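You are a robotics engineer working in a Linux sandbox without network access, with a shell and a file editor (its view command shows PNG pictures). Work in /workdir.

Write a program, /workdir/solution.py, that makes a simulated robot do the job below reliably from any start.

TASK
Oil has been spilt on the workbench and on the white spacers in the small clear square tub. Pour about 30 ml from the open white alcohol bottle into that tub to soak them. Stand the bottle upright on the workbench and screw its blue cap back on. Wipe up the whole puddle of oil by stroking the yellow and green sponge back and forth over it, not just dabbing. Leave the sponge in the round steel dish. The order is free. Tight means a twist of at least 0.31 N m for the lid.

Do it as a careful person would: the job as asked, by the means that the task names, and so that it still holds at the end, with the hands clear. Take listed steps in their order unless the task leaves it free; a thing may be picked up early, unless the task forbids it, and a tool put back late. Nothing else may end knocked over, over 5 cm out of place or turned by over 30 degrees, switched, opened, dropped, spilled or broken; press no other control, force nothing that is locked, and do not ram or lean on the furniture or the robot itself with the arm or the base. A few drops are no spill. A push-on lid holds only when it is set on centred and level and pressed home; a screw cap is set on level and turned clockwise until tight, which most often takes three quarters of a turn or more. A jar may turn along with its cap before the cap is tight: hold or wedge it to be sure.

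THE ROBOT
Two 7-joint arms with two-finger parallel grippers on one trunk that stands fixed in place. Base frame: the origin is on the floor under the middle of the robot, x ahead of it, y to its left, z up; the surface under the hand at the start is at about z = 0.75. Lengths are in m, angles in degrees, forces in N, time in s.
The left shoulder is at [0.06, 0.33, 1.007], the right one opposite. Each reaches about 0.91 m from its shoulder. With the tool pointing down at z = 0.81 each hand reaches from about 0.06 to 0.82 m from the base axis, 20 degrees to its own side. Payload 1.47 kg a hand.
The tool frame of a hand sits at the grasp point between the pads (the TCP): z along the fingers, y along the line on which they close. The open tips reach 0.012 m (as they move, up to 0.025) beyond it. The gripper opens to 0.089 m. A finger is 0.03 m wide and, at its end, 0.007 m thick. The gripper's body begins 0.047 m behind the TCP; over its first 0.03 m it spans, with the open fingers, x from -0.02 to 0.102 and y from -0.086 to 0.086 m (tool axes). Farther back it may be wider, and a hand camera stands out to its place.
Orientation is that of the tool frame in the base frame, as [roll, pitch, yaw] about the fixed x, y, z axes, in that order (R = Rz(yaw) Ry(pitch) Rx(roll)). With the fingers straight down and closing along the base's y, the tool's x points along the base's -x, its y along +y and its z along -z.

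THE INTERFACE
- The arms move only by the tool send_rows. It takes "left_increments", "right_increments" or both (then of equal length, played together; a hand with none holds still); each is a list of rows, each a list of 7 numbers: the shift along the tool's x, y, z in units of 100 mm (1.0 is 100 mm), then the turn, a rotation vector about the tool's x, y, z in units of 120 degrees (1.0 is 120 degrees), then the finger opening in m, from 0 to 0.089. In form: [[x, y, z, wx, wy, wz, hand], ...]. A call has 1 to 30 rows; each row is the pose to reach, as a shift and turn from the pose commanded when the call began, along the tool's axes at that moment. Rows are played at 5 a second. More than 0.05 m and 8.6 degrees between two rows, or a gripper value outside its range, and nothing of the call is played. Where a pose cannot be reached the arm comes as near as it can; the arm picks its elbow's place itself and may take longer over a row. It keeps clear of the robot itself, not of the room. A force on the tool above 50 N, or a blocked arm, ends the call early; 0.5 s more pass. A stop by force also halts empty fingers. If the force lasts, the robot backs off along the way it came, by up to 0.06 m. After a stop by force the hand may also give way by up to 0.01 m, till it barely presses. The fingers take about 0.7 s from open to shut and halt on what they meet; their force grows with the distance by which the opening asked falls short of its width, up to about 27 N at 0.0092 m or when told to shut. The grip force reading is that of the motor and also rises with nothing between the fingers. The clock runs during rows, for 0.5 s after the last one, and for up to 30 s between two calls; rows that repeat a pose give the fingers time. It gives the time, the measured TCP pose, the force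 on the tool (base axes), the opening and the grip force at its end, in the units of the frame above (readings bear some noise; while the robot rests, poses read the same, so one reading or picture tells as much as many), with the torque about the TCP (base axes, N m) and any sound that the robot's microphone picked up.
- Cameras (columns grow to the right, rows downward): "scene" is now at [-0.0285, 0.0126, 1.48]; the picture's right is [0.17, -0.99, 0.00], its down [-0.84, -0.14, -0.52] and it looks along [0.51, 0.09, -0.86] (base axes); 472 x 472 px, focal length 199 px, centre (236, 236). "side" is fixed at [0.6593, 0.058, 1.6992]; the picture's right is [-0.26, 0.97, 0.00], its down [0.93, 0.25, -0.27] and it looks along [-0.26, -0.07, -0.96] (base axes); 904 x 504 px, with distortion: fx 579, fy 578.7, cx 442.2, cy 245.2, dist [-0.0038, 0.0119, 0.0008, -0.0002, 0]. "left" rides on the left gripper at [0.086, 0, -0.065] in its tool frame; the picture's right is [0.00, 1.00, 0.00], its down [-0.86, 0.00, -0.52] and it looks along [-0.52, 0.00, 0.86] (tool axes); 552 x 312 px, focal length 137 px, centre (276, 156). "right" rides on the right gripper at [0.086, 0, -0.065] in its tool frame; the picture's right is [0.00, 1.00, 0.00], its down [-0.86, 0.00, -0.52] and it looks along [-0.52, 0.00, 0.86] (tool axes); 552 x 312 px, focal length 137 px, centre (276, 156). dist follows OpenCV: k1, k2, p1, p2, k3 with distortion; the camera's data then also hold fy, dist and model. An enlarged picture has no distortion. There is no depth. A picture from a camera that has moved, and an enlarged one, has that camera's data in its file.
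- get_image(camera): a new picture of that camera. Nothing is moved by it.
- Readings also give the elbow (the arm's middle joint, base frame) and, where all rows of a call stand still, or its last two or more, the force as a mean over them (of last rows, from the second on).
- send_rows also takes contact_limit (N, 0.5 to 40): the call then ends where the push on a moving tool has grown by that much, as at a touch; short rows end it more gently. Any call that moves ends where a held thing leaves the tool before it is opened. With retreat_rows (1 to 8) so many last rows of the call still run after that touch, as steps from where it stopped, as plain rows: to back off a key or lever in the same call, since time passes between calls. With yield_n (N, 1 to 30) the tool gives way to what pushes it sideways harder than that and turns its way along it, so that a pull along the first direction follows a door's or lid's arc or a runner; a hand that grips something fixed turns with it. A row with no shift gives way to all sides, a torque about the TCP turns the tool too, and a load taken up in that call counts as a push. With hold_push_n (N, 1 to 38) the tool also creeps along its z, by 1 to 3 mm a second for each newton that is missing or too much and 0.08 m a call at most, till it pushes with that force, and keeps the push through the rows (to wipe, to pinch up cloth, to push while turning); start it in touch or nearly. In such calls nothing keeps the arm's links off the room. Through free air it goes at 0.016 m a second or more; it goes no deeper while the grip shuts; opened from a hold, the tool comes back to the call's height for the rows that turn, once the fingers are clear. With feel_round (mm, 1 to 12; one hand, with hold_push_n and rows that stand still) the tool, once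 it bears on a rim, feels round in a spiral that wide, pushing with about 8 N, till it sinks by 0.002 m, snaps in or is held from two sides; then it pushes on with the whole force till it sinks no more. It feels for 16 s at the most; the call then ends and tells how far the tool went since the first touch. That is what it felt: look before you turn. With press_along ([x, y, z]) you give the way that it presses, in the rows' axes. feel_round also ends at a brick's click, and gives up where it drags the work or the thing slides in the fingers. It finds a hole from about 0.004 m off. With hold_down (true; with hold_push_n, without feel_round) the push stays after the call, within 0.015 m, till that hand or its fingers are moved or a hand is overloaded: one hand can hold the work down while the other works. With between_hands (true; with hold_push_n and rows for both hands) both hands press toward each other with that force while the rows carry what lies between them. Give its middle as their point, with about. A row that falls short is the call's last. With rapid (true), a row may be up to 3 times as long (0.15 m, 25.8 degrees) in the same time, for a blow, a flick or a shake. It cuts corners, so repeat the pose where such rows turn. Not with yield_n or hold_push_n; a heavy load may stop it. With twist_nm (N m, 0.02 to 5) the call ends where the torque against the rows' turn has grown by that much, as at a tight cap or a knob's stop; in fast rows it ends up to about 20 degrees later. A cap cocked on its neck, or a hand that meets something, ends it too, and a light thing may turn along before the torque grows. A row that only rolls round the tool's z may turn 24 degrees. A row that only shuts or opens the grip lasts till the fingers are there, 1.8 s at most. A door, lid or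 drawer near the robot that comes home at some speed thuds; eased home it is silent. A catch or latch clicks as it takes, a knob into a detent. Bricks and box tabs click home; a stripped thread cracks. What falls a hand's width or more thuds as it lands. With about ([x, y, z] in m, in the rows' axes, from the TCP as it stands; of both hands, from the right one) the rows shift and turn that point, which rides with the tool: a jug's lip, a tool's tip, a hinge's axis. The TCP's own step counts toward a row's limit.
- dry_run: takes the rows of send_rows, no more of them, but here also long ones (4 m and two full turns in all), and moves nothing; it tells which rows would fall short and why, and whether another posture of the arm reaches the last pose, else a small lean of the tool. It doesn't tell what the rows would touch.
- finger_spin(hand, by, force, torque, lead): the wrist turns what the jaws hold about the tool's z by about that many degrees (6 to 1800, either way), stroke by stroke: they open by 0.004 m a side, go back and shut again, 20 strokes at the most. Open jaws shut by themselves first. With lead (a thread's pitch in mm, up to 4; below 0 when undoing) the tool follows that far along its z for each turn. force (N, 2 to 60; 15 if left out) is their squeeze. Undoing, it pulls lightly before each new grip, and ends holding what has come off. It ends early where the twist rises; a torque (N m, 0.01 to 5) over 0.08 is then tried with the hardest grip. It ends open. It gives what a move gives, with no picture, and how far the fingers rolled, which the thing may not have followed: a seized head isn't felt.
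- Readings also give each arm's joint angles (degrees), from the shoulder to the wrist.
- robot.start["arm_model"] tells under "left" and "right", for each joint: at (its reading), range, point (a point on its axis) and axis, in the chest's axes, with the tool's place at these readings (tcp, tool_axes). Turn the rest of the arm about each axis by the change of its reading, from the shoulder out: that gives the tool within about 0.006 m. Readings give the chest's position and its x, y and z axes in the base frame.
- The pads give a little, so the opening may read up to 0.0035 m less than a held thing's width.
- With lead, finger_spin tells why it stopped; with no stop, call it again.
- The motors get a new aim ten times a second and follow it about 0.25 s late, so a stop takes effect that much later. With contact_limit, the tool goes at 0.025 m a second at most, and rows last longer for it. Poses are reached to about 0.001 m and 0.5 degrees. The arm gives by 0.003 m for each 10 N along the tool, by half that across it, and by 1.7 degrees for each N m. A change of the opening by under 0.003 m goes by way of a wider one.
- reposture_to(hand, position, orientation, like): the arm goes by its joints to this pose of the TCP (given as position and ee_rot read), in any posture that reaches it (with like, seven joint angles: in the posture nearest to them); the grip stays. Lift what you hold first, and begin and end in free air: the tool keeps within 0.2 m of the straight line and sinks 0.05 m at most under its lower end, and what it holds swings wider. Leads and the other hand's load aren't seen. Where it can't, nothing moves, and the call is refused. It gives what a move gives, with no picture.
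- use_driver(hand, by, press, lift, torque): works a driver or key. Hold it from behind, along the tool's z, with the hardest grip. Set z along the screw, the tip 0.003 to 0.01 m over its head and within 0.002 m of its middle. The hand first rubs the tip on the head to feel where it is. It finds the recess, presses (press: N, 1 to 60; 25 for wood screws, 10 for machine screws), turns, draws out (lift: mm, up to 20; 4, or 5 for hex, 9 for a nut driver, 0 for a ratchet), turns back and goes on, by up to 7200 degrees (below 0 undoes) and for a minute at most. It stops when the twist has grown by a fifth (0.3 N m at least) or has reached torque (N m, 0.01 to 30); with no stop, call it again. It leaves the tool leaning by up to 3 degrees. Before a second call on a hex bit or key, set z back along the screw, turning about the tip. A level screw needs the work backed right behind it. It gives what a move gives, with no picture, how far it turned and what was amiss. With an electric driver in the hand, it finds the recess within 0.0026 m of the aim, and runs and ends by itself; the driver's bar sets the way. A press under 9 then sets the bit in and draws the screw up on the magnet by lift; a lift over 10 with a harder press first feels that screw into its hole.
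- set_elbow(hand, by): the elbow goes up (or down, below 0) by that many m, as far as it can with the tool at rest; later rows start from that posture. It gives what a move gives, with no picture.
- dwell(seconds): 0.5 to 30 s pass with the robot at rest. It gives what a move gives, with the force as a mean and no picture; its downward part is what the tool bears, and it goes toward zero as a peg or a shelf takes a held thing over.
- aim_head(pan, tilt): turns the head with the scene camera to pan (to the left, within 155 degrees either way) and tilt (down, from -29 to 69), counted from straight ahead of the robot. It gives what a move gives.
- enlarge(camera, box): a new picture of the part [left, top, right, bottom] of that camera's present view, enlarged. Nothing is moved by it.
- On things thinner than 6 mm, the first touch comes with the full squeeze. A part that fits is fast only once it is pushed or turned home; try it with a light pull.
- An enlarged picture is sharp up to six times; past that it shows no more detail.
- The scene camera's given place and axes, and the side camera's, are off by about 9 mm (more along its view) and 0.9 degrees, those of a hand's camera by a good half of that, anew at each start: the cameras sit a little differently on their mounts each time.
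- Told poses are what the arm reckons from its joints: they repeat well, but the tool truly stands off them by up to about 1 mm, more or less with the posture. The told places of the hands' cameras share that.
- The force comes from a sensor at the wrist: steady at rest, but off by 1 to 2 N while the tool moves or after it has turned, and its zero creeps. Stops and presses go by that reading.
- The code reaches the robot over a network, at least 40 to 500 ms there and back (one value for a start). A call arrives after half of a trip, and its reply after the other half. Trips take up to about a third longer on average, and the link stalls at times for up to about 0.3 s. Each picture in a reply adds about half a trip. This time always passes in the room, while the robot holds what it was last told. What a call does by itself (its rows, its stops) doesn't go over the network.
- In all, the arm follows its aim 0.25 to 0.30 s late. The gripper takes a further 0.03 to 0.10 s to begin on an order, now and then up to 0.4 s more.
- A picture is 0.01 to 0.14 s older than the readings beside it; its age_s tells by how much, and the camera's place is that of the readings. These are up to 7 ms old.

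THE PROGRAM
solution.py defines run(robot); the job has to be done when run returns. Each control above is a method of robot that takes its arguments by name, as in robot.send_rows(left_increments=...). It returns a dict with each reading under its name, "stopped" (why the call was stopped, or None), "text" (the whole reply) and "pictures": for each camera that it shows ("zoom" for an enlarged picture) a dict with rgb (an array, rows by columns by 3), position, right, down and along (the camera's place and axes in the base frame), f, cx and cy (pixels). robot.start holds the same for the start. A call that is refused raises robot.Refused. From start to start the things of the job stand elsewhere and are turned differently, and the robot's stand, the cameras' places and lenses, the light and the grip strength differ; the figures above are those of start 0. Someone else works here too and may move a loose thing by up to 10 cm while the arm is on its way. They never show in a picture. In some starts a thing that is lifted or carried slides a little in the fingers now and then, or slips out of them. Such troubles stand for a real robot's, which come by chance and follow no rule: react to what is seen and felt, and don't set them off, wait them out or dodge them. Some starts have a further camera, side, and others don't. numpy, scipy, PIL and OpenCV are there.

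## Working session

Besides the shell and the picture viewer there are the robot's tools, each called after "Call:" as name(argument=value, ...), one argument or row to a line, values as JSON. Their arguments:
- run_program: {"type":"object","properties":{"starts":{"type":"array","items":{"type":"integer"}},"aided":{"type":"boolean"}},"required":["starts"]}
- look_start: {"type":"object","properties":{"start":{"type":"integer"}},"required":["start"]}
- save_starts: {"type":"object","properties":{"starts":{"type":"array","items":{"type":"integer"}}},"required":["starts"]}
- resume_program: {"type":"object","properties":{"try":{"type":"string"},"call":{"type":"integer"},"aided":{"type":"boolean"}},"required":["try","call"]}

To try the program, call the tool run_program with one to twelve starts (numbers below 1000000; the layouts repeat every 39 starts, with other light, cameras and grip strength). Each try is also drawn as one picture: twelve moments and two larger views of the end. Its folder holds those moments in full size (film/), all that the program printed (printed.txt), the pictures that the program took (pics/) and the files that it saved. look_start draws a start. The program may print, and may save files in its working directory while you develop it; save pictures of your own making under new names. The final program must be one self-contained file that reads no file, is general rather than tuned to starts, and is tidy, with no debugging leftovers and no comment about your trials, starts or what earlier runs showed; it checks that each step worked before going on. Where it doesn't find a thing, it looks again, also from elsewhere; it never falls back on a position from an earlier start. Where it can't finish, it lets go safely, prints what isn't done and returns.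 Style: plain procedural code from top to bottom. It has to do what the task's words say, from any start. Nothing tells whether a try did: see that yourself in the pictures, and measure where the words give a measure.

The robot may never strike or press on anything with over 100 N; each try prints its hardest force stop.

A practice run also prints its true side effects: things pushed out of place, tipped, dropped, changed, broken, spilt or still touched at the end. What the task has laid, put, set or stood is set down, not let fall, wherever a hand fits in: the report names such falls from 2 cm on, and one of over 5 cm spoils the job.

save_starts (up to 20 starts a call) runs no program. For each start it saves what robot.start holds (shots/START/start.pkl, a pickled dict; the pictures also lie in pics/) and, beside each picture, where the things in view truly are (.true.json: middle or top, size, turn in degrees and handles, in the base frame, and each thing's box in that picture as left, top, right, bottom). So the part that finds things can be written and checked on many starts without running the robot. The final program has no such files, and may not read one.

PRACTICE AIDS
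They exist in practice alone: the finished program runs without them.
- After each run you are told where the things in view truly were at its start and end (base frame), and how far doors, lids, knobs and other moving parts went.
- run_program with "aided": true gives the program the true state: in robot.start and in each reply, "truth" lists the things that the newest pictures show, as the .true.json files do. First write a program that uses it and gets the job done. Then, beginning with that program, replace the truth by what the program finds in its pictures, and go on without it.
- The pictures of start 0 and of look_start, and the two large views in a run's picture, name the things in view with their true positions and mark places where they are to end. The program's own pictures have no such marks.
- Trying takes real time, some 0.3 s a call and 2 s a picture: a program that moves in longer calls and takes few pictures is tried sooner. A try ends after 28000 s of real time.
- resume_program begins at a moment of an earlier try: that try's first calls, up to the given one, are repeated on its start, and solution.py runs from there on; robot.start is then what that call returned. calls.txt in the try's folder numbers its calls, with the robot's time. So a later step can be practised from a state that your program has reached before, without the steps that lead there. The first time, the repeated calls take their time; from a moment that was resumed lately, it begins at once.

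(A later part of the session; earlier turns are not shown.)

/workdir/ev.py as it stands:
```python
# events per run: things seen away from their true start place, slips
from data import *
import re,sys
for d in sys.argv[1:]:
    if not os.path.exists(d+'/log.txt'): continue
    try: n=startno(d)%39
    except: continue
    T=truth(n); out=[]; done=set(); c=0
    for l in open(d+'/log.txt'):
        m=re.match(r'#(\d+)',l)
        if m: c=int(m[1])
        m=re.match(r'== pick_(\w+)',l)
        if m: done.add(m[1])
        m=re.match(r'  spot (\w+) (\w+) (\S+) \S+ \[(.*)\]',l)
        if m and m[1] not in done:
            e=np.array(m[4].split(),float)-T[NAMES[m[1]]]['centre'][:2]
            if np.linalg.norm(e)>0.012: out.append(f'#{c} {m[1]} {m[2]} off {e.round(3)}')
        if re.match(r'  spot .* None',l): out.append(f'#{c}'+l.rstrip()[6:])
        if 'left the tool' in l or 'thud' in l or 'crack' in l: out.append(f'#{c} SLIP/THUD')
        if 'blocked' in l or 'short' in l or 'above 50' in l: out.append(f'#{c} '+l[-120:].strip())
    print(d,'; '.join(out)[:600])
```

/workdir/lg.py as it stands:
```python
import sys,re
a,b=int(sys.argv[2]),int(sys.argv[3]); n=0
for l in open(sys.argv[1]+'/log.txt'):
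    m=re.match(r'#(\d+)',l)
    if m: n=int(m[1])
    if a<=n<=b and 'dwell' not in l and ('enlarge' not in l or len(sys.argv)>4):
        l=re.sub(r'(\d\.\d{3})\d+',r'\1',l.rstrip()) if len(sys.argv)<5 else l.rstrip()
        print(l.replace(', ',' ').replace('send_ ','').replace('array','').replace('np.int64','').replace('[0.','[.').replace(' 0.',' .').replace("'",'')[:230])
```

Call:
run_program(
  starts=[429,548,667,786,906,1025,1146,1280,1403,1483,1602,1721],
)

```text
start 429: the program ran to its end; ended at 499 s after 223 calls; force stops 0; side effects: dish was pushed out of place; picture: runs/030_start429/film.png
truly, at the start (base frame, m): alcohol bottle middle [0.694, 0.033, 0.824], turned -71.0 degrees; small tub middle [0.604, 0.246, 0.771], turned 75.0 degrees; workbench top [0.82, -0.1, 0.75], turned -90.0 degrees; sponge middle [0.507, -0.227, 0.766]; steel parts dish middle [0.671, -0.093, 0.765], turned -70.0 degrees; lid middle [0.51, 0.09, 0.758], turned -90.0 degrees; nylon spacer middle [0.602, 0.246, 0.76], turned 75.0 degrees; nylon spacer middle [0.612, 0.231, 0.76], turned 75.0 degrees; nylon spacer middle [0.619, 0.254, 0.76], turned 75.0 degrees
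truly, at the end (base frame, m): alcohol bottle middle [0.51, 0.332, 0.824], turned -47.0 degrees; small tub middle [0.604, 0.246, 0.771], turned 75.0 degrees; workbench top [0.82, -0.1, 0.75], turned -90.0 degrees; sponge middle [0.704, -0.127, 0.789]; steel parts dish middle [0.694, -0.111, 0.765], turned -110.0 degrees; lid middle [0.51, 0.332, 0.894], turned 42.0 degrees; nylon spacer middle [0.602, 0.246, 0.76], turned 75.0 degrees; nylon spacer middle [0.612, 0.231, 0.76], turned 75.0 degrees; nylon spacer middle [0.62, 0.255, 0.76], turned 75.0 degrees; checker button middle [0.732, 0.322, 0.768], slid to -0.0 (shut 0.0, open 0.002); bench scale tare button middle [0.724, 0.13, 0.769], slid to -0.0 (shut 0.0, open 0.002); wire offcut middle [0.735, -0.26, 0.751], turned -69.0 degrees; green motor driver board middle [0.8, -0.255, 0.775], turned -90.0 degrees; pack checker middle [0.766, 0.322, 0.769], turned -90.0 degrees; wire offcut middle [0.764, -0.176, 0.751], turned -33.0 degrees; sprung jaw of the board holder middle [0.8, -0.293, 0.769], slid to 0.0038 (shut 0.0, open 0.014)
truly, parts that move: sprung jaw of the board holder slides from 0 (shut) to 14 (open) mm: 3.8 at the start, 3.8 to 3.8 on the way, 3.8 at the end; rotary tool switch slides from 0 (shut) to 10 (open) mm: 0 at the start, 0 to 0 on the way, 0 at the end; bench scale tare button slides from 0 (shut) to 2 (open) mm: -0 at the start, -0 to -0 on the way, -0 at the end; checker button slides from 0 (shut) to 2 (open) mm: -0 at the start, -0 to -0 on the way, -0 at the end; heat dial turns from 0 (shut) to 180 (open) degrees: 0 at the start, 0 to 0 on the way, 0 at the end; top drawer unit drawer slides from 0 (shut) to 455 (open) mm: 0 at the start, 0 to 0 on the way, 0 at the end; charger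 switch slides from 0 (shut) to 10 (open) mm: 0 at the start, 0 to 0 on the way, 0 at the end

start 548: the program ran to its end; ended at 362 s after 153 calls; force stops 0; side effects: none; picture: runs/030_start548/film.png
truly, at the start (base frame, m): alcohol bottle middle [0.63, 0.404, 0.824], turned -118.0 degrees; small tub middle [0.591, 0.52, 0.771], turned -88.0 degrees; workbench top [0.82, -0.05, 0.75], turned -90.0 degrees; sponge middle [0.504, -0.255, 0.766]; steel parts dish middle [0.663, -0.077, 0.765], turned 2.0 degrees; lid middle [0.51, 0.14, 0.758], turned -90.0 degrees; bench scale tare button middle [0.724, 0.18, 0.769], slid to -0.0 (shut 0.0, open 0.002)
truly, at the end (base frame, m): alcohol bottle middle [0.546, 0.264, 0.824], turned -129.0 degrees; small tub middle [0.591, 0.52, 0.771], turned -88.0 degrees; workbench top [0.82, -0.05, 0.75], turned -90.0 degrees; sponge middle [0.665, -0.075, 0.778]; steel parts dish middle [0.663, -0.076, 0.765], turned 1.0 degrees; lid middle [0.546, 0.264, 0.894], turned -115.0 degrees; bench scale tare button middle [0.724, 0.18, 0.769], slid to -0.0 (shut 0.0, open 0.002); checker button middle [0.732, 0.372, 0.768], slid to -0.0 (shut 0.0, open 0.002); rotary tool switch middle [0.766, -0.393, 0.79], slid to 0.0 (shut 0.0, open 0.01); green motor driver board middle [0.8, -0.205, 0.775], turned -90.0 degrees; sprung jaw of the board holder middle [0.8, -0.243, 0.769], slid to 0.0038 (shut 0.0, open 0.014); nylon spacer middle [0.579, 0.508, 0.76], turned -88.0 degrees; pack checker middle [0.766, 0.372, 0.769], turned -90.0 degrees; board holder middle [0.8, -0.205, 0.763], turned -90.0 degrees; bench scale middle [0.81, 0.235, 0.759], turned -90.0 degrees; rotary tool middle [0.765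, -0.423, 0.767], turned -90.0 degrees
truly, parts that move: bench scale tare button slides from 0 (shut) to 2 (open) mm: -0 at the start, -0 to -0 on the way, -0 at the end; rotary tool switch slides from 0 (shut) to 10 (open) mm: 0 at the start, 0 to 0 on the way, 0 at the end; sprung jaw of the board holder slides from 0 (shut) to 14 (open) mm: 3.8 at the start, 3.8 to 3.8 on the way, 3.8 at the end; sanding drum turns from 0 (shut) to 360 (open) degrees: -0 at the start, -0 to -0 on the way, -0 at the end; checker button slides from 0 (shut) to 2 (open) mm: -0 at the start, -0 to -0 on the way, -0 at the end; charger switch slides from 0 (shut) to 10 (open) mm: 0 at the start, 0 to 0 on the way, 0 at the end; top drawer unit drawer slides from 0 (shut) to 455 (open) mm: 0 at the start, 0 to 0 on the way, 0 at the end; heat dial turns from 0 (shut) to 180 (open) degrees: 0 at the start, 0 to 0 on the way, 0 at the end

start 667: the program ran to its end; ended at 350 s after 146 calls; force stops 0; side effects: none; picture: runs/030_start667/film.png
truly, at the start (base frame, m): alcohol bottle middle [0.393, 0.303, 0.824], turned -71.0 degrees; small tub middle [0.435, 0.432, 0.771], turned 151.0 degrees; workbench top [0.72, -0.15, 0.75], turned -90.0 degrees; sponge middle [0.431, -0.4, 0.766]; steel parts dish middle [0.576, -0.152, 0.765], turned 25.0 degrees; lid middle [0.41, 0.04, 0.758], turned -90.0 degrees; bench scale tare button middle [0.624, 0.08, 0.769], slid to -0.0 (shut 0.0, open 0.002); checker button middle [0.632, 0.272, 0.768], slid to -0.0 (shut 0.0, open 0.002)
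truly, at the end (base frame, m): alcohol bottle middle [0.534, 0.212, 0.824], turned -103.0 degrees; small tub middle [0.435, 0.432, 0.771], turned 152.0 degrees; workbench top [0.72, -0.15, 0.75], turned -90.0 degrees; sponge middle [0.577, -0.15, 0.778]; steel parts dish middle [0.576, -0.151, 0.765], turned 25.0 degrees; lid middle [0.534, 0.212, 0.894], turned 39.0 degrees; checker button middle [0.632, 0.272, 0.768], slid to -0.0 (shut 0.0, open 0.002); pack checker middle [0.666, 0.272, 0.769], turned -90.0 degrees; green motor driver board middle [0.7, -0.305, 0.775], turned -90.0 degrees; bench scale tare button middle [0.624, 0.08, 0.769], slid to -0.0 (shut 0.0, open 0.002); sprung jaw of the board holder middle [0.7, -0.343, 0.769], slid to 0.0038 (shut 0.0, open 0.014); charger switch middle [0.692, 0.363, 0.772], slid to 0.0 (shut 0.0, open 0.01); board holder middle [0.7, -0.305, 0.763], turned -90.0 degrees; bench scale middle [0.71, 0.135, 0.759], turned -90.0 degrees; soldering iron middle [0.821, -0.17, 0.792], turned -90.0 degrees; pack charger middle [0.711, 0.4, 0.769], turned -90.0 degrees
truly, parts that move: bench scale tare button slides from 0 (shut) to 2 (open) mm: -0 at the start, -0 to -0 on the way, -0 at the end; checker button slides from 0 (shut) to 2 (open) mm: -0 at the start, -0 to -0 on the way, -0 at the end; sprung jaw of the board holder slides from 0 (shut) to 14 (open) mm: 3.8 at the start, 3.8 to 3.8 on the way, 3.8 at the end; brass wool slides from 0 (shut) to 10 (open) mm: -0 at the start, -0 to -0 on the way, -0 at the end; charger switch slides from 0 (shut) to 10 (open) mm: 0 at the start, 0 to 0 on the way, 0 at the end; rotary tool switch slides from 0 (shut) to 10 (open) mm: 0 at the start, 0 to 0 on the way, 0 at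 the end; top drawer unit drawer slides from 0 (shut) to 455 (open) mm: 0 at the start, 0 to 0 on the way, 0 at the end; sanding drum turns from 0 (shut) to 360 (open) degrees: -0 at the start, -0 to -0 on the way, -0 at the end

start 786: the program ran to its end; ended at 352 s after 140 calls; force stops 0; side effects: none; picture: runs/030_start786/film.png
truly, at the start (base frame, m): alcohol bottle middle [0.689, -0.048, 0.824], turned 69.0 degrees; small tub middle [0.616, 0.136, 0.771], turned 158.0 degrees; workbench top [0.82, -0.2, 0.75], turned -90.0 degrees; sponge middle [0.553, -0.432, 0.766]; steel parts dish middle [0.525, -0.245, 0.765], turned 126.0 degrees; lid middle [0.51, -0.01, 0.758], turned -90.0 degrees; nylon spacer middle [0.609, 0.152, 0.76], turned 158.0 degrees; nylon spacer middle [0.615, 0.134, 0.76], turned 158.0 degrees; nylon spacer middle [0.632, 0.142, 0.76], turned 158.0 degrees
truly, at the end (base frame, m): alcohol bottle middle [0.522, 0.222, 0.824], turned 80.0 degrees; small tub middle [0.616, 0.136, 0.771], turned 158.0 degrees; workbench top [0.82, -0.2, 0.75], turned -90.0 degrees; sponge middle [0.526, -0.244, 0.779]; steel parts dish middle [0.525, -0.245, 0.765], turned 126.0 degrees; lid middle [0.522, 0.222, 0.894], turned 33.0 degrees; nylon spacer middle [0.609, 0.152, 0.76], turned 158.0 degrees; nylon spacer middle [0.615, 0.134, 0.76], turned 158.0 degrees; nylon spacer middle [0.632, 0.143, 0.76], turned 158.0 degrees; checker button middle [0.732, 0.222, 0.768], slid to -0.0 (shut 0.0, open 0.002); pack checker middle [0.766, 0.222, 0.769], turned -90.0 degrees; charger switch middle [0.792, 0.313, 0.772], slid to 0.0 (shut 0.0, open 0.01); bench scale tare button middle [0.724, 0.03, 0.769],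 slid to -0.0 (shut 0.0, open 0.002); green motor driver board middle [0.8, -0.355, 0.775], turned -90.0 degrees
truly, parts that move: sprung jaw of the board holder slides from 0 (shut) to 14 (open) mm: 3.8 at the start, 3.8 to 3.8 on the way, 3.8 at the end; bench scale tare button slides from 0 (shut) to 2 (open) mm: -0 at the start, -0 to -0 on the way, -0 at the end; rotary tool switch slides from 0 (shut) to 10 (open) mm: 0 at the start, 0 to 0 on the way, 0 at the end; checker button slides from 0 (shut) to 2 (open) mm: -0 at the start, -0 to -0 on the way, -0 at the end; charger switch slides from 0 (shut) to 10 (open) mm: 0 at the start, 0 to 0 on the way, 0 at the end; heat dial turns from 0 (shut) to 180 (open) degrees: 0 at the start, 0 to 0 on the way, 0 at the end; top drawer unit drawer slides from 0 (shut) to 455 (open) mm: 0 at the start, 0 to 0 on the way, 0 at the end; sanding drum turns from 0 (shut) to 360 (open) degrees: -0 at the start, -0 to -0 on the way, -0 at the end

start 906: the program ran to its end; ended at 394 s after 143 calls; force stops 0; side effects: none; picture: runs/030_start906/film.png
truly, at the start (base frame, m): alcohol bottle middle [0.673, 0.073, 0.824], turned -166.0 degrees; small tub middle [0.521, 0.322, 0.771], turned 49.0 degrees; workbench top [0.82, -0.05, 0.75], turned -90.0 degrees; sponge middle [0.483, -0.196, 0.766]; steel parts dish middle [0.628, -0.138, 0.765], turned -55.0 degrees; nylon spacer middle [0.522, 0.305, 0.76], turned 49.0 degrees; lid middle [0.51, 0.14, 0.758], turned -90.0 degrees; nylon spacer middle [0.52, 0.323, 0.76], turned 49.0 degrees; nylon spacer middle [0.538, 0.323, 0.76], turned 49.0 degrees; bench scale tare button middle [0.724, 0.18, 0.769], slid to -0.0 (shut 0.0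, open 0.002)
truly, at the end (base frame, m): alcohol bottle middle [0.617, 0.225, 0.824], turned -154.0 degrees; small tub middle [0.521, 0.322, 0.771], turned 49.0 degrees; workbench top [0.82, -0.05, 0.75], turned -90.0 degrees; sponge middle [0.629, -0.136, 0.779]; steel parts dish middle [0.628, -0.137, 0.765], turned -56.0 degrees; lid middle [0.617, 0.225, 0.894], turned 161.0 degrees; nylon spacer middle [0.522, 0.305, 0.76], turned 49.0 degrees; nylon spacer middle [0.539, 0.323, 0.76], turned 49.0 degrees; nylon spacer middle [0.519, 0.323, 0.76], turned 49.0 degrees; bench scale tare button middle [0.724, 0.18, 0.769], slid to -0.0 (shut 0.0, open 0.002); wire offcut middle [0.735, -0.21, 0.751], turned -69.0 degrees; checker button middle [0.732, 0.372, 0.768], slid to -0.0 (shut 0.0, open 0.002); rotary tool switch middle [0.766, -0.393, 0.79], slid to 0.0 (shut 0.0, open 0.01); green motor driver board middle [0.8, -0.205, 0.775], turned -90.0 degrees; sprung jaw of the board holder middle [0.8, -0.243, 0.769], slid to 0.0038 (shut 0.0, open 0.014); wire offcut middle [0.764, -0.126, 0.751], turned -33.0 degrees
truly, parts that move: bench scale tare button slides from 0 (shut) to 2 (open) mm: -0 at the start, -0 to -0 on the way, -0 at the end; rotary tool switch slides from 0 (shut) to 10 (open) mm: 0 at the start, 0 to 0 on the way, 0 at the end; sprung jaw of the board holder slides from 0 (shut) to 14 (open) mm: 3.8 at the start, 3.8 to 3.8 on the way, 3.8 at the end; checker button slides from 0 (shut) to 2 (open) mm: -0 at the start, -0 to -0 on the way, -0 at the end; heat dial turns from 0 (shut) to 180 (open) degrees: 0 at the start, 0 to 0 on the way, 0 at the end; charger switch slides from 0 (shut) to 10 (open) mm: 0 at the start, 0 to 0 on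 the way, 0 at the end; top drawer unit drawer slides from 0 (shut) to 455 (open) mm: 0 at the start, 0 to 0 on the way, 0 at the end

start 1025: the program ran to its end; ended at 334 s after 144 calls; force stops 0; side effects: none; picture: runs/030_start1025/film.png
truly, at the start (base frame, m): alcohol bottle middle [0.399, 0.103, 0.824], turned -70.0 degrees; small tub middle [0.377, 0.351, 0.771], turned 58.0 degrees; workbench top [0.72, -0.15, 0.75], turned -90.0 degrees; sponge middle [0.441, -0.317, 0.766]; steel parts dish middle [0.582, -0.069, 0.765], turned 8.0 degrees; nylon spacer middle [0.394, 0.355, 0.76], turned 58.0 degrees; nylon spacer middle [0.381, 0.334, 0.76], turned 58.0 degrees; nylon spacer middle [0.375, 0.352, 0.76], turned 58.0 degrees; lid middle [0.41, 0.04, 0.758], turned -90.0 degrees; checker button middle [0.632, 0.272, 0.768], slid to -0.0 (shut 0.0, open 0.002); pack checker middle [0.666, 0.272, 0.769], turned -90.0 degrees; pack charger middle [0.711, 0.4, 0.769], turned -90.0 degrees; bench scale tare button middle [0.624, 0.08, 0.769], slid to -0.0 (shut 0.0, open 0.002); bench scale middle [0.71, 0.135, 0.759], turned -90.0 degrees; pack charger plug middle [0.76, 0.558, 0.87], turned 0.0 degrees; iron cord middle [0.717, -0.06, 0.757]
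truly, at the end (base frame, m): alcohol bottle middle [0.532, 0.211, 0.824], turned -61.0 degrees; small tub middle [0.377, 0.351, 0.771], turned 58.0 degrees; workbench top [0.72, -0.15, 0.75], turned -90.0 degrees; sponge middle [0.583, -0.067, 0.78]; steel parts dish middle [0.582, -0.069, 0.765], turned 8.0 degrees; lid middle [0.532, 0.211, 0.894], turned 39.0 degrees; checker button middle [0.632, 0.272, 0.768], slid to -0.0 (shut 0.0, open 0.002); pack checker middle [0.666, 0.272, 0.769], turned -90.0 degrees; green motor driver board middle [0.7, -0.305, 0.775], turned -90.0 degrees; bench scale tare button middle [0.624, 0.08, 0.769], slid to -0.0 (shut 0.0, open 0.002); nylon spacer middle [0.381, 0.334, 0.76], turned 58.0 degrees; nylon spacer middle [0.394, 0.355, 0.76], turned 58.0 degrees; sprung jaw of the board holder middle [0.7, -0.343, 0.769], slid to 0.0038 (shut 0.0, open 0.014); charger switch middle [0.692, 0.363, 0.772], slid to 0.0 (shut 0.0, open 0.01); board holder middle [0.7, -0.305, 0.763], turned -90.0 degrees; nylon spacer middle [0.375, 0.352, 0.76], turned 59.0 degrees
truly, parts that move: checker button slides from 0 (shut) to 2 (open) mm: -0 at the start, -0 to -0 on the way, -0 at the end; bench scale tare button slides from 0 (shut) to 2 (open) mm: -0 at the start, -0 to -0 on the way, -0 at the end; sprung jaw of the board holder slides from 0 (shut) to 14 (open) mm: 3.8 at the start, 3.8 to 3.8 on the way, 3.8 at the end; rotary tool switch slides from 0 (shut) to 10 (open) mm: 0 at the start, 0 to 0 on the way, 0 at the end; charger switch slides from 0 (shut) to 10 (open) mm: 0 at the start, 0 to 0 on the way, 0 at the end; top drawer unit drawer slides from 0 (shut) to 455 (open) mm: 0 at the start, 0 to 0 on the way, 0 at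 the end; heat dial turns from 0 (shut) to 180 (open) degrees: 0 at the start, 0 to 0 on the way, 0 at the end

start 1146: the program ran to its end; ended at 318 s after 144 calls; force stops 0; side effects: none; picture: runs/030_start1146/film.png
truly, at the start (base frame, m): alcohol bottle middle [0.526, 0.019, 0.824], turned 37.0 degrees; small tub middle [0.398, 0.176, 0.771], turned -173.0 degrees; workbench top [0.72, -0.2, 0.75], turned -90.0 degrees; sponge middle [0.467, -0.211, 0.766]; steel parts dish middle [0.564, -0.376, 0.765], turned 171.0 degrees; lid middle [0.41, -0.01, 0.758], turned -90.0 degrees; nylon spacer middle [0.398, 0.174, 0.76], turned -173.0 degrees; nylon spacer middle [0.385, 0.186, 0.76], turned -173.0 degrees; nylon spacer middle [0.409, 0.189, 0.76], turned -173.0 degrees; wire offcut middle [0.664, -0.276, 0.751], turned -33.0 degrees; wire offcut middle [0.635, -0.36, 0.751], turned -69.0 degrees; green motor driver board middle [0.7, -0.355, 0.775], turned -90.0 degrees; bench scale tare button middle [0.624, 0.03, 0.769], slid to -0.0 (shut 0.0, open 0.002); iron cord middle [0.717, -0.11, 0.757]; board holder middle [0.7, -0.355, 0.763], turned -90.0 degrees; sprung jaw of the board holder middle [0.7, -0.393, 0.769], slid to 0.0038 (shut 0.0, open 0.014)
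truly, at the end (base frame, m): alcohol bottle middle [0.545, 0.199, 0.824], turned 57.0 degrees; small tub middle [0.398, 0.176, 0.771], turned -173.0 degrees; workbench top [0.72, -0.2, 0.75], turned -90.0 degrees; sponge middle [0.566, -0.377, 0.779]; steel parts dish middle [0.565, -0.378, 0.765], turned 172.0 degrees; lid middle [0.545, 0.199, 0.894], turned 44.0 degrees; checker button middle [0.632, 0.222, 0.768], slid to -0.0 (shut 0.0, open 0.002); nylon spacer middle [0.409, 0.189, 0.76], turned -173.0 degrees; pack checker middle [0.666, 0.222, 0.769], turned -90.0 degrees; nylon spacer middle [0.398, 0.174, 0.76], turned -173.0 degrees; charger switch middle [0.692, 0.313, 0.772], slid to 0.0 (shut 0.0, open 0.01); nylon spacer middle [0.385, 0.186, 0.76], turned -173.0 degrees; wire offcut middle [0.664, -0.276, 0.751], turned -33.0 degrees; wire offcut middle [0.635, -0.36, 0.751], turned -69.0 degrees; green motor driver board middle [0.7, -0.355, 0.775], turned -90.0 degrees; board holder middle [0.7, -0.355, 0.763], turned -90.0 degrees
truly, parts that move: bench scale tare button slides from 0 (shut) to 2 (open) mm: -0 at the start, -0 to -0 on the way, -0 at the end; sprung jaw of the board holder slides from 0 (shut) to 14 (open) mm: 3.8 at the start, 3.8 to 3.8 on the way, 3.8 at the end; checker button slides from 0 (shut) to 2 (open) mm: -0 at the start, -0 to -0 on the way, -0 at the end; charger switch slides from 0 (shut) to 10 (open) mm: 0 at the start, 0 to 0 on the way, 0 at the end; top drawer unit drawer slides from 0 (shut) to 455 (open) mm: 0 at the start, 0 to 0 on the way, 0 at the end; rotary tool switch slides from 0 (shut) to 10 (open) mm: 0 at the start, 0 to 0 on the way, 0 at the end; brass insert slides from 0 (shut) to 6 (open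) mm: 0 at the start, 0 to 0 on the way, 0 at the end

start 1280: the program ran to its end; ended at 338 s after 148 calls; force stops 0; side effects: none; picture: runs/030_start1280/film.png
truly, at the start (base frame, m): alcohol bottle middle [0.503, -0.081, 0.824], turned -51.0 degrees; small tub middle [0.444, 0.318, 0.771], turned 96.0 degrees; workbench top [0.67, -0.2, 0.75], turned -90.0 degrees; sponge middle [0.379, -0.467, 0.766]; steel parts dish middle [0.54, -0.271, 0.765], turned 175.0 degrees; lid middle [0.36, -0.01, 0.758], turned -90.0 degrees; nylon spacer middle [0.457, 0.307, 0.76], turned 96.0 degrees; bench scale tare button middle [0.574, 0.03, 0.769], slid to -0.0 (shut 0.0, open 0.002); nylon spacer middle [0.442, 0.318, 0.76], turned 96.0 degrees; checker button middle [0.582, 0.222, 0.768], slid to -0.0 (shut 0.0, open 0.002); nylon spacer middle [0.455, 0.331, 0.76], turned 96.0 degrees; green motor driver board middle [0.65, -0.355, 0.775], turned -90.0 degrees; board holder middle [0.65, -0.355, 0.763], turned -90.0 degrees; sprung jaw of the board holder middle [0.65, -0.393, 0.769], slid to 0.0038 (shut 0.0, open 0.014); pack checker middle [0.616, 0.222, 0.769], turned -90.0 degrees; bench scale middle [0.66, 0.085, 0.759], turned -90.0 degrees
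truly, at the end (base frame, m): alcohol bottle middle [0.497, 0.199, 0.824], turned -26.0 degrees; small tub middle [0.444, 0.318, 0.771], turned 96.0 degrees; workbench top [0.67, -0.2, 0.75], turned -90.0 degrees; sponge middle [0.542, -0.272, 0.778]; steel parts dish middle [0.541, -0.272, 0.765], turned 175.0 degrees; lid middle [0.497, 0.199, 0.894], turned 45.0 degrees; checker button middle [0.582, 0.222, 0.768], slid to -0.0 (shut 0.0, open 0.002); pack checker middle [0.616, 0.222, 0.769], turned -90.0 degrees; nylon spacer middle [0.457, 0.307, 0.76], turned 96.0 degrees; charger switch middle [0.642, 0.313, 0.772], slid to 0.0 (shut 0.0, open 0.01); nylon spacer middle [0.442, 0.318, 0.76], turned 96.0 degrees; nylon spacer middle [0.455, 0.331, 0.76], turned 96.0 degrees; wire offcut middle [0.614, -0.276, 0.751], turned -33.0 degrees; green motor driver board middle [0.65, -0.355, 0.775], turned -90.0 degrees; soldering iron middle [0.771, -0.22, 0.792], turned -90.0 degrees; board holder middle [0.65, -0.355, 0.763], turned -90.0 degrees
truly, parts that move: bench scale tare button slides from 0 (shut) to 2 (open) mm: -0 at the start, -0 to -0 on the way, -0 at the end; checker button slides from 0 (shut) to 2 (open) mm: -0 at the start, -0 to -0 on the way, -0 at the end; sprung jaw of the board holder slides from 0 (shut) to 14 (open) mm: 3.8 at the start, 3.8 to 3.8 on the way, 3.8 at the end; brass wool slides from 0 (shut) to 10 (open) mm: -0 at the start, -0 to -0 on the way, -0 at the end; rotary tool switch slides from 0 (shut) to 10 (open) mm: 0 at the start, 0 to 0 on the way, 0 at the end; charger switch slides from 0 (shut) to 10 (open) mm: 0 at the start, 0 to 0 on the way, 0 at the end; heat dial turns from 0 (shut) to 180 (open) degrees: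 0 at the start, 0 to 0 on the way, 0 at the end; top drawer unit drawer slides from 0 (shut) to 455 (open) mm: 0 at the start, 0 to 0 on the way, 0 at the end

start 1403: the program ran to its end; ended at 359 s after 143 calls; force stops 0; side effects: none; picture: runs/030_start1403/film.png
truly, at the start (base frame, m): alcohol bottle middle [0.591, 0.189, 0.824], turned 171.0 degrees; small tub middle [0.629, 0.506, 0.771], turned -73.0 degrees; workbench top [0.82, -0.1, 0.75], turned -90.0 degrees; sponge middle [0.541, -0.372, 0.766]; steel parts dish middle [0.558, -0.177, 0.765], turned -49.0 degrees; lid middle [0.51, 0.09, 0.758], turned -90.0 degrees
truly, at the end (base frame, m): alcohol bottle middle [0.535, 0.211, 0.824], turned 169.0 degrees; small tub middle [0.629, 0.506, 0.771], turned -73.0 degrees; workbench top [0.82, -0.1, 0.75], turned -90.0 degrees; sponge middle [0.56, -0.176, 0.778]; steel parts dish middle [0.558, -0.177, 0.765], turned -49.0 degrees; lid middle [0.535, 0.211, 0.894], turned -127.0 degrees; checker button middle [0.732, 0.322, 0.768], slid to -0.0 (shut 0.0, open 0.002); bench scale tare button middle [0.724, 0.13, 0.769], slid to -0.0 (shut 0.0, open 0.002); green motor driver board middle [0.8, -0.255, 0.775], turned -90.0 degrees; pack checker middle [0.766, 0.322, 0.769], turned -90.0 degrees; sprung jaw of the board holder middle [0.8, -0.293, 0.769], slid to 0.0038 (shut 0.0, open 0.014); nylon spacer middle [0.621, 0.491, 0.76], turned -73.0 degrees; board holder middle [0.8, -0.255, 0.763], turned -90.0 degrees; rotary tool switch middle [0.766, -0.443, 0.79], slid to 0.0 (shut 0.0, open 0.01); bench scale middle [0.81, 0.185, 0.759], turned -90.0 degrees; nylon spacer middle [0.631, 0.506, 0.76],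 turned -73.0 degrees
truly, parts that move: sprung jaw of the board holder slides from 0 (shut) to 14 (open) mm: 3.8 at the start, 3.8 to 3.8 on the way, 3.8 at the end; rotary tool switch slides from 0 (shut) to 10 (open) mm: 0 at the start, 0 to 0 on the way, 0 at the end; checker button slides from 0 (shut) to 2 (open) mm: -0 at the start, -0 to -0 on the way, -0 at the end; bench scale tare button slides from 0 (shut) to 2 (open) mm: -0 at the start, -0 to -0 on the way, -0 at the end; charger switch slides from 0 (shut) to 10 (open) mm: 0 at the start, 0 to 0 on the way, 0 at the end; top drawer unit drawer slides from 0 (shut) to 455 (open) mm: 0 at the start, 0 to 0 on the way, 0 at the end; sanding drum turns from 0 (shut) to 360 (open) degrees: -0 at the start, -0 to -0 on the way, -0 at the end

start 1483: the program ran to its end; ended at 350 s after 145 calls; force stops 0; side effects: none; picture: runs/030_start1483/film.png
truly, at the start (base frame, m): alcohol bottle middle [0.599, 0.257, 0.824], turned -91.0 degrees; small tub middle [0.51, 0.184, 0.771], turned 166.0 degrees; workbench top [0.77, -0.2, 0.75], turned -90.0 degrees; sponge middle [0.493, -0.405, 0.766]; steel parts dish middle [0.507, -0.266, 0.765], turned -83.0 degrees; lid middle [0.46, -0.01, 0.758], turned -90.0 degrees; nylon spacer middle [0.501, 0.198, 0.76], turned 166.0 degrees; nylon spacer middle [0.51, 0.182, 0.76], turned 166.0 degrees; nylon spacer middle [0.525, 0.193, 0.76], turned 166.0 degrees
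truly, at the end (base frame, m): alcohol bottle middle [0.533, 0.332, 0.824], turned -84.0 degrees; small tub middle [0.51, 0.184, 0.771], turned 166.0 degrees; workbench top [0.77, -0.2, 0.75], turned -90.0 degrees; sponge middle [0.509, -0.266, 0.778]; steel parts dish middle [0.507, -0.266, 0.765], turned -82.0 degrees; lid middle [0.533, 0.332, 0.894], turned 55.0 degrees; nylon spacer middle [0.525, 0.193, 0.76], turned 166.0 degrees; nylon spacer middle [0.501, 0.199, 0.76], turned 166.0 degrees; nylon spacer middle [0.509, 0.182, 0.76], turned 166.0 degrees; checker button middle [0.682, 0.222, 0.768], slid to -0.0 (shut 0.0, open 0.002); pack checker middle [0.716, 0.222, 0.769], turned -90.0 degrees; charger switch middle [0.742, 0.313, 0.772], slid to 0.0 (shut 0.0, open 0.01); green motor driver board middle [0.75, -0.355, 0.775], turned -90.0 degrees; bench scale tare button middle [0.674, 0.03, 0.769], slid to -0.0 (shut 0.0, open 0.002); board holder middle [0.75, -0.355, 0.763], turned -90.0 degrees; sprung jaw of the board holder middle [0.75, -0.393, 0.769], slid to 0.0038 (shut 0.0, open 0.014)
truly, parts that move: sprung jaw of the board holder slides from 0 (shut) to 14 (open) mm: 3.8 at the start, 3.8 to 3.8 on the way, 3.8 at the end; bench scale tare button slides from 0 (shut) to 2 (open) mm: -0 at the start, -0 to -0 on the way, -0 at the end; checker button slides from 0 (shut) to 2 (open) mm: -0 at the start, -0 to -0 on the way, -0 at the end; charger switch slides from 0 (shut) to 10 (open) mm: 0 at the start, 0 to 0 on the way, 0 at the end; top drawer unit drawer slides from 0 (shut) to 455 (open) mm: 0 at the start, 0 to 0 on the way, 0 at the end; rotary tool switch slides from 0 (shut) to 10 (open) mm: 0 at the start, 0 to 0 on the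 way, 0 at the end; sanding drum turns from 0 (shut) to 360 (open) degrees: -0 at the start, -0 to -0 on the way, -0 at the end

start 1602: the program ran to its end; ended at 395 s after 144 calls; force stops 0; side effects: none; picture: runs/030_start1602/film.png
truly, at the start (base frame, m): alcohol bottle middle [0.53, 0.15, 0.824], turned -90.0 degrees; small tub middle [0.53, 0.27, 0.771], turned -90.0 degrees; workbench top [0.77, -0.1, 0.75], turned -90.0 degrees; sponge middle [0.51, -0.15, 0.766]; steel parts dish middle [0.64, -0.12, 0.765], turned -90.0 degrees; nylon spacer middle [0.518, 0.258, 0.76], turned -90.0 degrees; nylon spacer middle [0.518, 0.282, 0.76], turned -90.0 degrees; lid middle [0.46, 0.09, 0.758], turned -90.0 degrees; nylon spacer middle [0.532, 0.27, 0.76], turned -90.0 degrees; bench scale tare button middle [0.674, 0.13, 0.769], slid to -0.0 (shut 0.0, open 0.002); checker button middle [0.682, 0.322, 0.768], slid to -0.0 (shut 0.0, open 0.002); green motor driver board middle [0.75, -0.255, 0.775], turned -90.0 degrees; iron cord middle [0.767, -0.01, 0.757]; board holder middle [0.75, -0.255, 0.763], turned -90.0 degrees
truly, at the end (base frame, m): alcohol bottle middle [0.591, 0.164, 0.824], turned -87.0 degrees; small tub middle [0.53, 0.27, 0.771], turned -90.0 degrees; workbench top [0.77, -0.1, 0.75], turned -90.0 degrees; sponge middle [0.641, -0.118, 0.78]; steel parts dish middle [0.64, -0.12, 0.765], turned -90.0 degrees; lid middle [0.591, 0.164, 0.894], turned 28.0 degrees; nylon spacer middle [0.518, 0.258, 0.76], turned -90.0 degrees; nylon spacer middle [0.531, 0.27, 0.76], turned -90.0 degrees; nylon spacer middle [0.518, 0.282, 0.76], turned -90.0 degrees; checker button middle [0.682, 0.322, 0.768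], slid to -0.0 (shut 0.0, open 0.002); bench scale tare button middle [0.674, 0.13, 0.769], slid to -0.0 (shut 0.0, open 0.002); green motor driver board middle [0.75, -0.255, 0.775], turned -90.0 degrees; pack checker middle [0.716, 0.322, 0.769], turned -90.0 degrees; sprung jaw of the board holder middle [0.75, -0.293, 0.769], slid to 0.0038 (shut 0.0, open 0.014); board holder middle [0.75, -0.255, 0.763], turned -90.0 degrees; bench scale middle [0.76, 0.185, 0.759], turned -90.0 degrees
truly, parts that move: bench scale tare button slides from 0 (shut) to 2 (open) mm: -0 at the start, -0 to -0 on the way, -0 at the end; checker button slides from 0 (shut) to 2 (open) mm: -0 at the start, -0 to -0 on the way, -0 at the end; sprung jaw of the board holder slides from 0 (shut) to 14 (open) mm: 3.8 at the start, 3.8 to 3.8 on the way, 3.8 at the end; rotary tool switch slides from 0 (shut) to 10 (open) mm: 0 at the start, 0 to 0 on the way, 0 at the end; top drawer unit drawer slides from 0 (shut) to 455 (open) mm: 0 at the start, 0 to 0 on the way, 0 at the end; heat dial turns from 0 (shut) to 180 (open) degrees: 0 at the start, 0 to 0 on the way, 0 at the end; brass wool slides from 0 (shut) to 10 (open) mm: -0 at the start, -0 to -0 on the way, -0 at the end

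start 1721: the program ran to its end; ended at 354 s after 143 calls; force stops 0; side effects: none; picture: runs/030_start1721/film.png
truly, at the start (base frame, m): alcohol bottle middle [0.471, 0.227, 0.824], turned 109.0 degrees; small tub middle [0.426, 0.398, 0.771], turned -16.0 degrees; workbench top [0.77, -0.1, 0.75], turned -90.0 degrees; sponge middle [0.448, -0.169, 0.766]; steel parts dish middle [0.587, -0.288, 0.765], turned -149.0 degrees; lid middle [0.46, 0.09, 0.758], turned -90.0 degrees; nylon spacer middle [0.411, 0.39, 0.76], turned -16.0 degrees; nylon spacer middle [0.434, 0.383, 0.76], turned -16.0 degrees; nylon spacer middle [0.427, 0.4, 0.76], turned -16.0 degrees
truly, at the end (base frame, m): alcohol bottle middle [0.532, 0.211, 0.824], turned 104.0 degrees; small tub middle [0.426, 0.398, 0.771], turned -16.0 degrees; workbench top [0.77, -0.1, 0.75], turned -90.0 degrees; sponge middle [0.588, -0.287, 0.781]; steel parts dish middle [0.587, -0.288, 0.765], turned -149.0 degrees; lid middle [0.532, 0.211, 0.894], turned 31.0 degrees; checker button middle [0.682, 0.322, 0.768], slid to -0.0 (shut 0.0, open 0.002); bench scale tare button middle [0.674, 0.13, 0.769], slid to -0.0 (shut 0.0, open 0.002); nylon spacer middle [0.434, 0.383, 0.76], turned -16.0 degrees; wire offcut middle [0.685, -0.26, 0.751], turned -69.0 degrees; nylon spacer middle [0.411, 0.39, 0.76], turned -16.0 degrees; nylon spacer middle [0.426, 0.401, 0.76], turned -16.0 degrees; green motor driver board middle [0.75, -0.255, 0.775], turned -90.0 degrees; pack checker middle [0.716, 0.322, 0.769], turned -90.0 degrees; wire offcut middle [0.714, -0.176, 0.751], turned -33.0 degrees; sprung jaw of the board holder middle [0.75, -0.293, 0.769], slid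 to 0.0038 (shut 0.0, open 0.014)
truly, parts that move: sprung jaw of the board holder slides from 0 (shut) to 14 (open) mm: 3.8 at the start, 3.8 to 3.8 on the way, 3.8 at the end; rotary tool switch slides from 0 (shut) to 10 (open) mm: 0 at the start, 0 to 0 on the way, 0 at the end; checker button slides from 0 (shut) to 2 (open) mm: -0 at the start, -0 to -0 on the way, -0 at the end; bench scale tare button slides from 0 (shut) to 2 (open) mm: -0 at the start, -0 to -0 on the way, -0 at the end; charger switch slides from 0 (shut) to 10 (open) mm: 0 at the start, 0 to 0 on the way, 0 at the end; top drawer unit drawer slides from 0 (shut) to 455 (open) mm: 0 at the start, 0 to 0 on the way, 0 at the end; sanding drum turns from 0 (shut) to 360 (open) degrees: -0 at the start, -0 to -0 on the way, -0 at the end
```

```bash
cd /workdir; python3 ev.py runs/030_*; grep -h "INDISH" runs/030_*/log.txt | tr '\n' ' '; echo; grep -h TWIST runs/030_*/log.txt | tr '\n' ' '; echo; for d in runs/030_*; do grep POUR $d/log.txt | tail -1 | cut -c6-20; done | tr '\n' ' '; echo; n=$(ls runs/030_start429/state1??.pkl | tail -1 | grep -o '1[0-9][0-9].pkl' | cut -c1-3); python3 lg.py runs/030_start429 $n 165 | cut -c1-150
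```

```text
runs/030_start1025 
runs/030_start1146 
runs/030_start1280 #15 sponge right off [0.014 0.015]
runs/030_start1403 
runs/030_start1483 
runs/030_start1602 
runs/030_start1721 
runs/030_start429 #151 sponge right 0.02 None; #152 sponge right 0.13 None; #153 sponge scene 0.02 None; #154 sponge scene 0.13 None; #203 dish right off [ 0.022 -0.018]; #207 dish right off [ 0.021 -0.018]
runs/030_start548 
runs/030_start667 
runs/030_start786 
runs/030_start906 
INDISH 0.67 1.00 INDISH 0.64 1.00 INDISH 0.63 1.00 INDISH 0.78 1.00 INDISH 0.77 1.00 INDISH 0.67 1.00 INDISH 0.65 1.00 INDISH 0.23 0.89 INDISH 0.59 1.00 INDISH 0.63 1.00 INDISH 0.76 1.00 INDISH 0.73 1.00 INDISH 0.76 1.00 
TWIST 0.50 turns 0.72 TWIST 0.54 turns 0.71 TWIST 0.52 turns 0.72 TWIST 0.50 turns 0.73 TWIST 0.46 turns 0.72 TWIST 0.48 turns 0.70 TWIST 0.50 turns 0.72 TWIST 0.48 turns 0.72 TWIST 0.50 turns 0.72 TWIST 0.49 turns 0.71 TWIST 0.47 turns 0.73 TWIST 0.52 turns 0.69 
tilt 86.8 27.84 tilt 86.8 29.24 tilt 86.6 32.02 tilt 86.8 30.98 tilt 86.6 30.98 tilt 86.8 28.89 tilt 86.6 28.54 tilt 86.7 32.02 tilt 90.7 28.89 tilt 86.7 30.63 tilt 86.8 29.93 tilt 86.7 30.63 
== oil_left -> []
== wipe_oil -> None
#129 repos  t 311.2 R [.616 -0.023 1.000] [180 0 -54] F [.0 .1 -0.6] Mz .0 w 46.3 5.0 q [29 34 0 63 0 82 82]
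#130  t 312.8 R [.616 -0.024 .889] [180 0 -54] F [-0.1 .1 -0.1] Mz -0.02 w 46.3 5.5 q [29 36 0 78 0 65 82]
  spot dish right .02 .59 [ .669 -0.093] 0
#132  t 314.9 R [.670 -0.093 .840] [-180 0 -54] F [-0.2 .7 -0.4] Mz .0 w 46.3 5.5 q [22 43 -1 75 1 61 74]
#133  t 317.0 R [.670 -0.093 .84] [-180 0 -54] F [-0.1 .2 -0.1] Mz .0 w 31.2 8.9 q [22 43 -1 75 1 61 74]
#134  t 323.7 R [.669 -0.089 .800] [-180 -12 -53] F [-1.3 1.1 8.1] Mz -0.02 w 32.1 11.6 q [30 45 -8 81 -7 51 82]
#135  t 326.9 R [.672 -0.091 .795] [-179 0 -54] F [.0 -0.4 11.7] Mz .0 w 32.3 12.8 q [22 47 -2 76 1 55 73]
#136  t 329.6 R [.673 -0.090 .799] [-179 0 -54] F [-0.3 .5 .1] Mz -0.01 w 71.5 .1 q [22 46 -2 76 2 55 73]
#137  t 331.1 R [.670 -0.092 .846] [180 0 -54] F [-0.2 .3 -0.3] Mz .01 w 71.5 .0 q [22 43 -2 74 1 62 73]
#138  t 332.3 R [.671 -0.093 .859] [180 0 -54] F [-0.2 .3 .0] Mz -0.01 w 71.5 .0 q [22 42 -2 73 1 64 73]
#139  t 333.8 R [.671 -0.093 .859] [180 0 -54] F [-0.2 -0.3 .0] Mz -0.01 w 30.4 .1 q [22 42 -2 73 1 64 73]
#140  t 335.4 R [.652 -0.070 .831] [-180 0 -54] F [.1 -0.2 1.8] Mz -0.02 w 30.4 .0 q [25 42 -2 78 1 58 76]
#141  t 339.1 R [.651 -0.070 .830] [-180 0 -54] F [-0.1 -0.1 .8] Mz -0.02 w 30.0 .2 q [25 42 -2 78 1 58 76]
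#142  t 340.7 R [.686 -0.117 .829] [-180 0 -54] F [-0.1 .8 -0.1] Mz -0.01 w 30.0 .4 q [20 46 -2 72 2 61 71]
#143  t 344.6 R [.686 -0.116 .829] [180 0 -54] F [.2 .3 -0.2] Mz .0 w 30.0 .1 q [20 46 -3 72 2 61 71]
#144  t 346.0 R [.669 -0.092 .870] [180 0 -54] F [.1 .3 .0] Mz -0.01 w 30.0 .0 q [23 41 -2 73 1 65 73]
#145  t 347.6 R [.617 -0.025 .910] [-180 0 -54] F [.1 .0 -0.5] Mz -0.01 w 88.8 .0 q [29 35 -1 76 1 67 81]
INDISH .23 .89
#147  t 349.5 R [.617 -0.025 1.000] [-180 0 -54] F [.0 .1 -0.3] Mz .0 w 88.8 .1 q [29 34 -1 63 1 81 81]
#148  t 350.6 R [.617 -0.025 1.0] [-180 0 -54] F [-0.4 .2 -0.2] Mz -0.01 w 88.8 .1 q [29 34 -1 63 1 81 81]
#149 repos  t 351.8 R [.669 -0.093 1.000] [180 0 -54] F [-0.9 .3 .3] Mz -0.01 w 88.8 .0 q [22 40 -3 53 2 86 74]
#150  t 353.6 R [.669 -0.093 .845] [180 0 -54] F [.4 .3 .1] Mz .0 w 88.8 .1 q [21 43 0 74 0 62 74]
  spot sponge right .02 None
  spot sponge right .13 None
  spot sponge scene .02 None
  spot sponge scene .13 None
== fresh_views -> <generator object fresh_views at 0x7fd624d6f230>
#155  t 359.4 R [.669 -0.093 1.000] [180 0 -54] F [-0.4 -0.3 -0.4] Mz -0.01 w 88.8 .1 q [21 40 -1 53 0 85 74]
#156 repos  t 361.6 R [.529 -0.240 1.100] [-180 -10 0] F [.4 -0.3 -0.1] Mz .0 w 88.8 .0 q [11 -8 0 106 -1 71 12]
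#157  t 362.6 L [.530 .24 1.099] [-180 -10 0] F [.8 1.4 1.2] Mz -0.06 w 55.2 .0 q [6 -7 4 106 -1 71 11]
#158  t 363.6 R [.529 -0.240 1.099] [-180 -10 0] F [.7 -0.6 .2] Mz .01 w 88.8 .0 q [11 -8 0 106 -1 71 12]
  spot sponge scene .25 .51 [ .712 -0.105] 65
  spot sponge scene .25 .51 [ .711 -0.106] 65
  spot sponge right .25 .61 [ .695 -0.102] 76
#164  t 383.6 R [.529 -0.240 1.099] [-180 -10 0] F [.3 -0.4 -0.1] Mz .01 w 88.8 .0 q [11 -8 0 106 -1 71 12]
#165 repos  t 385.9 R [.681 -0.106 1.000] [-180 0 76] F [.0 .4 .6] Mz .0 w 88.8 .2 q [18 43 1 49 -1 87 -55]
```

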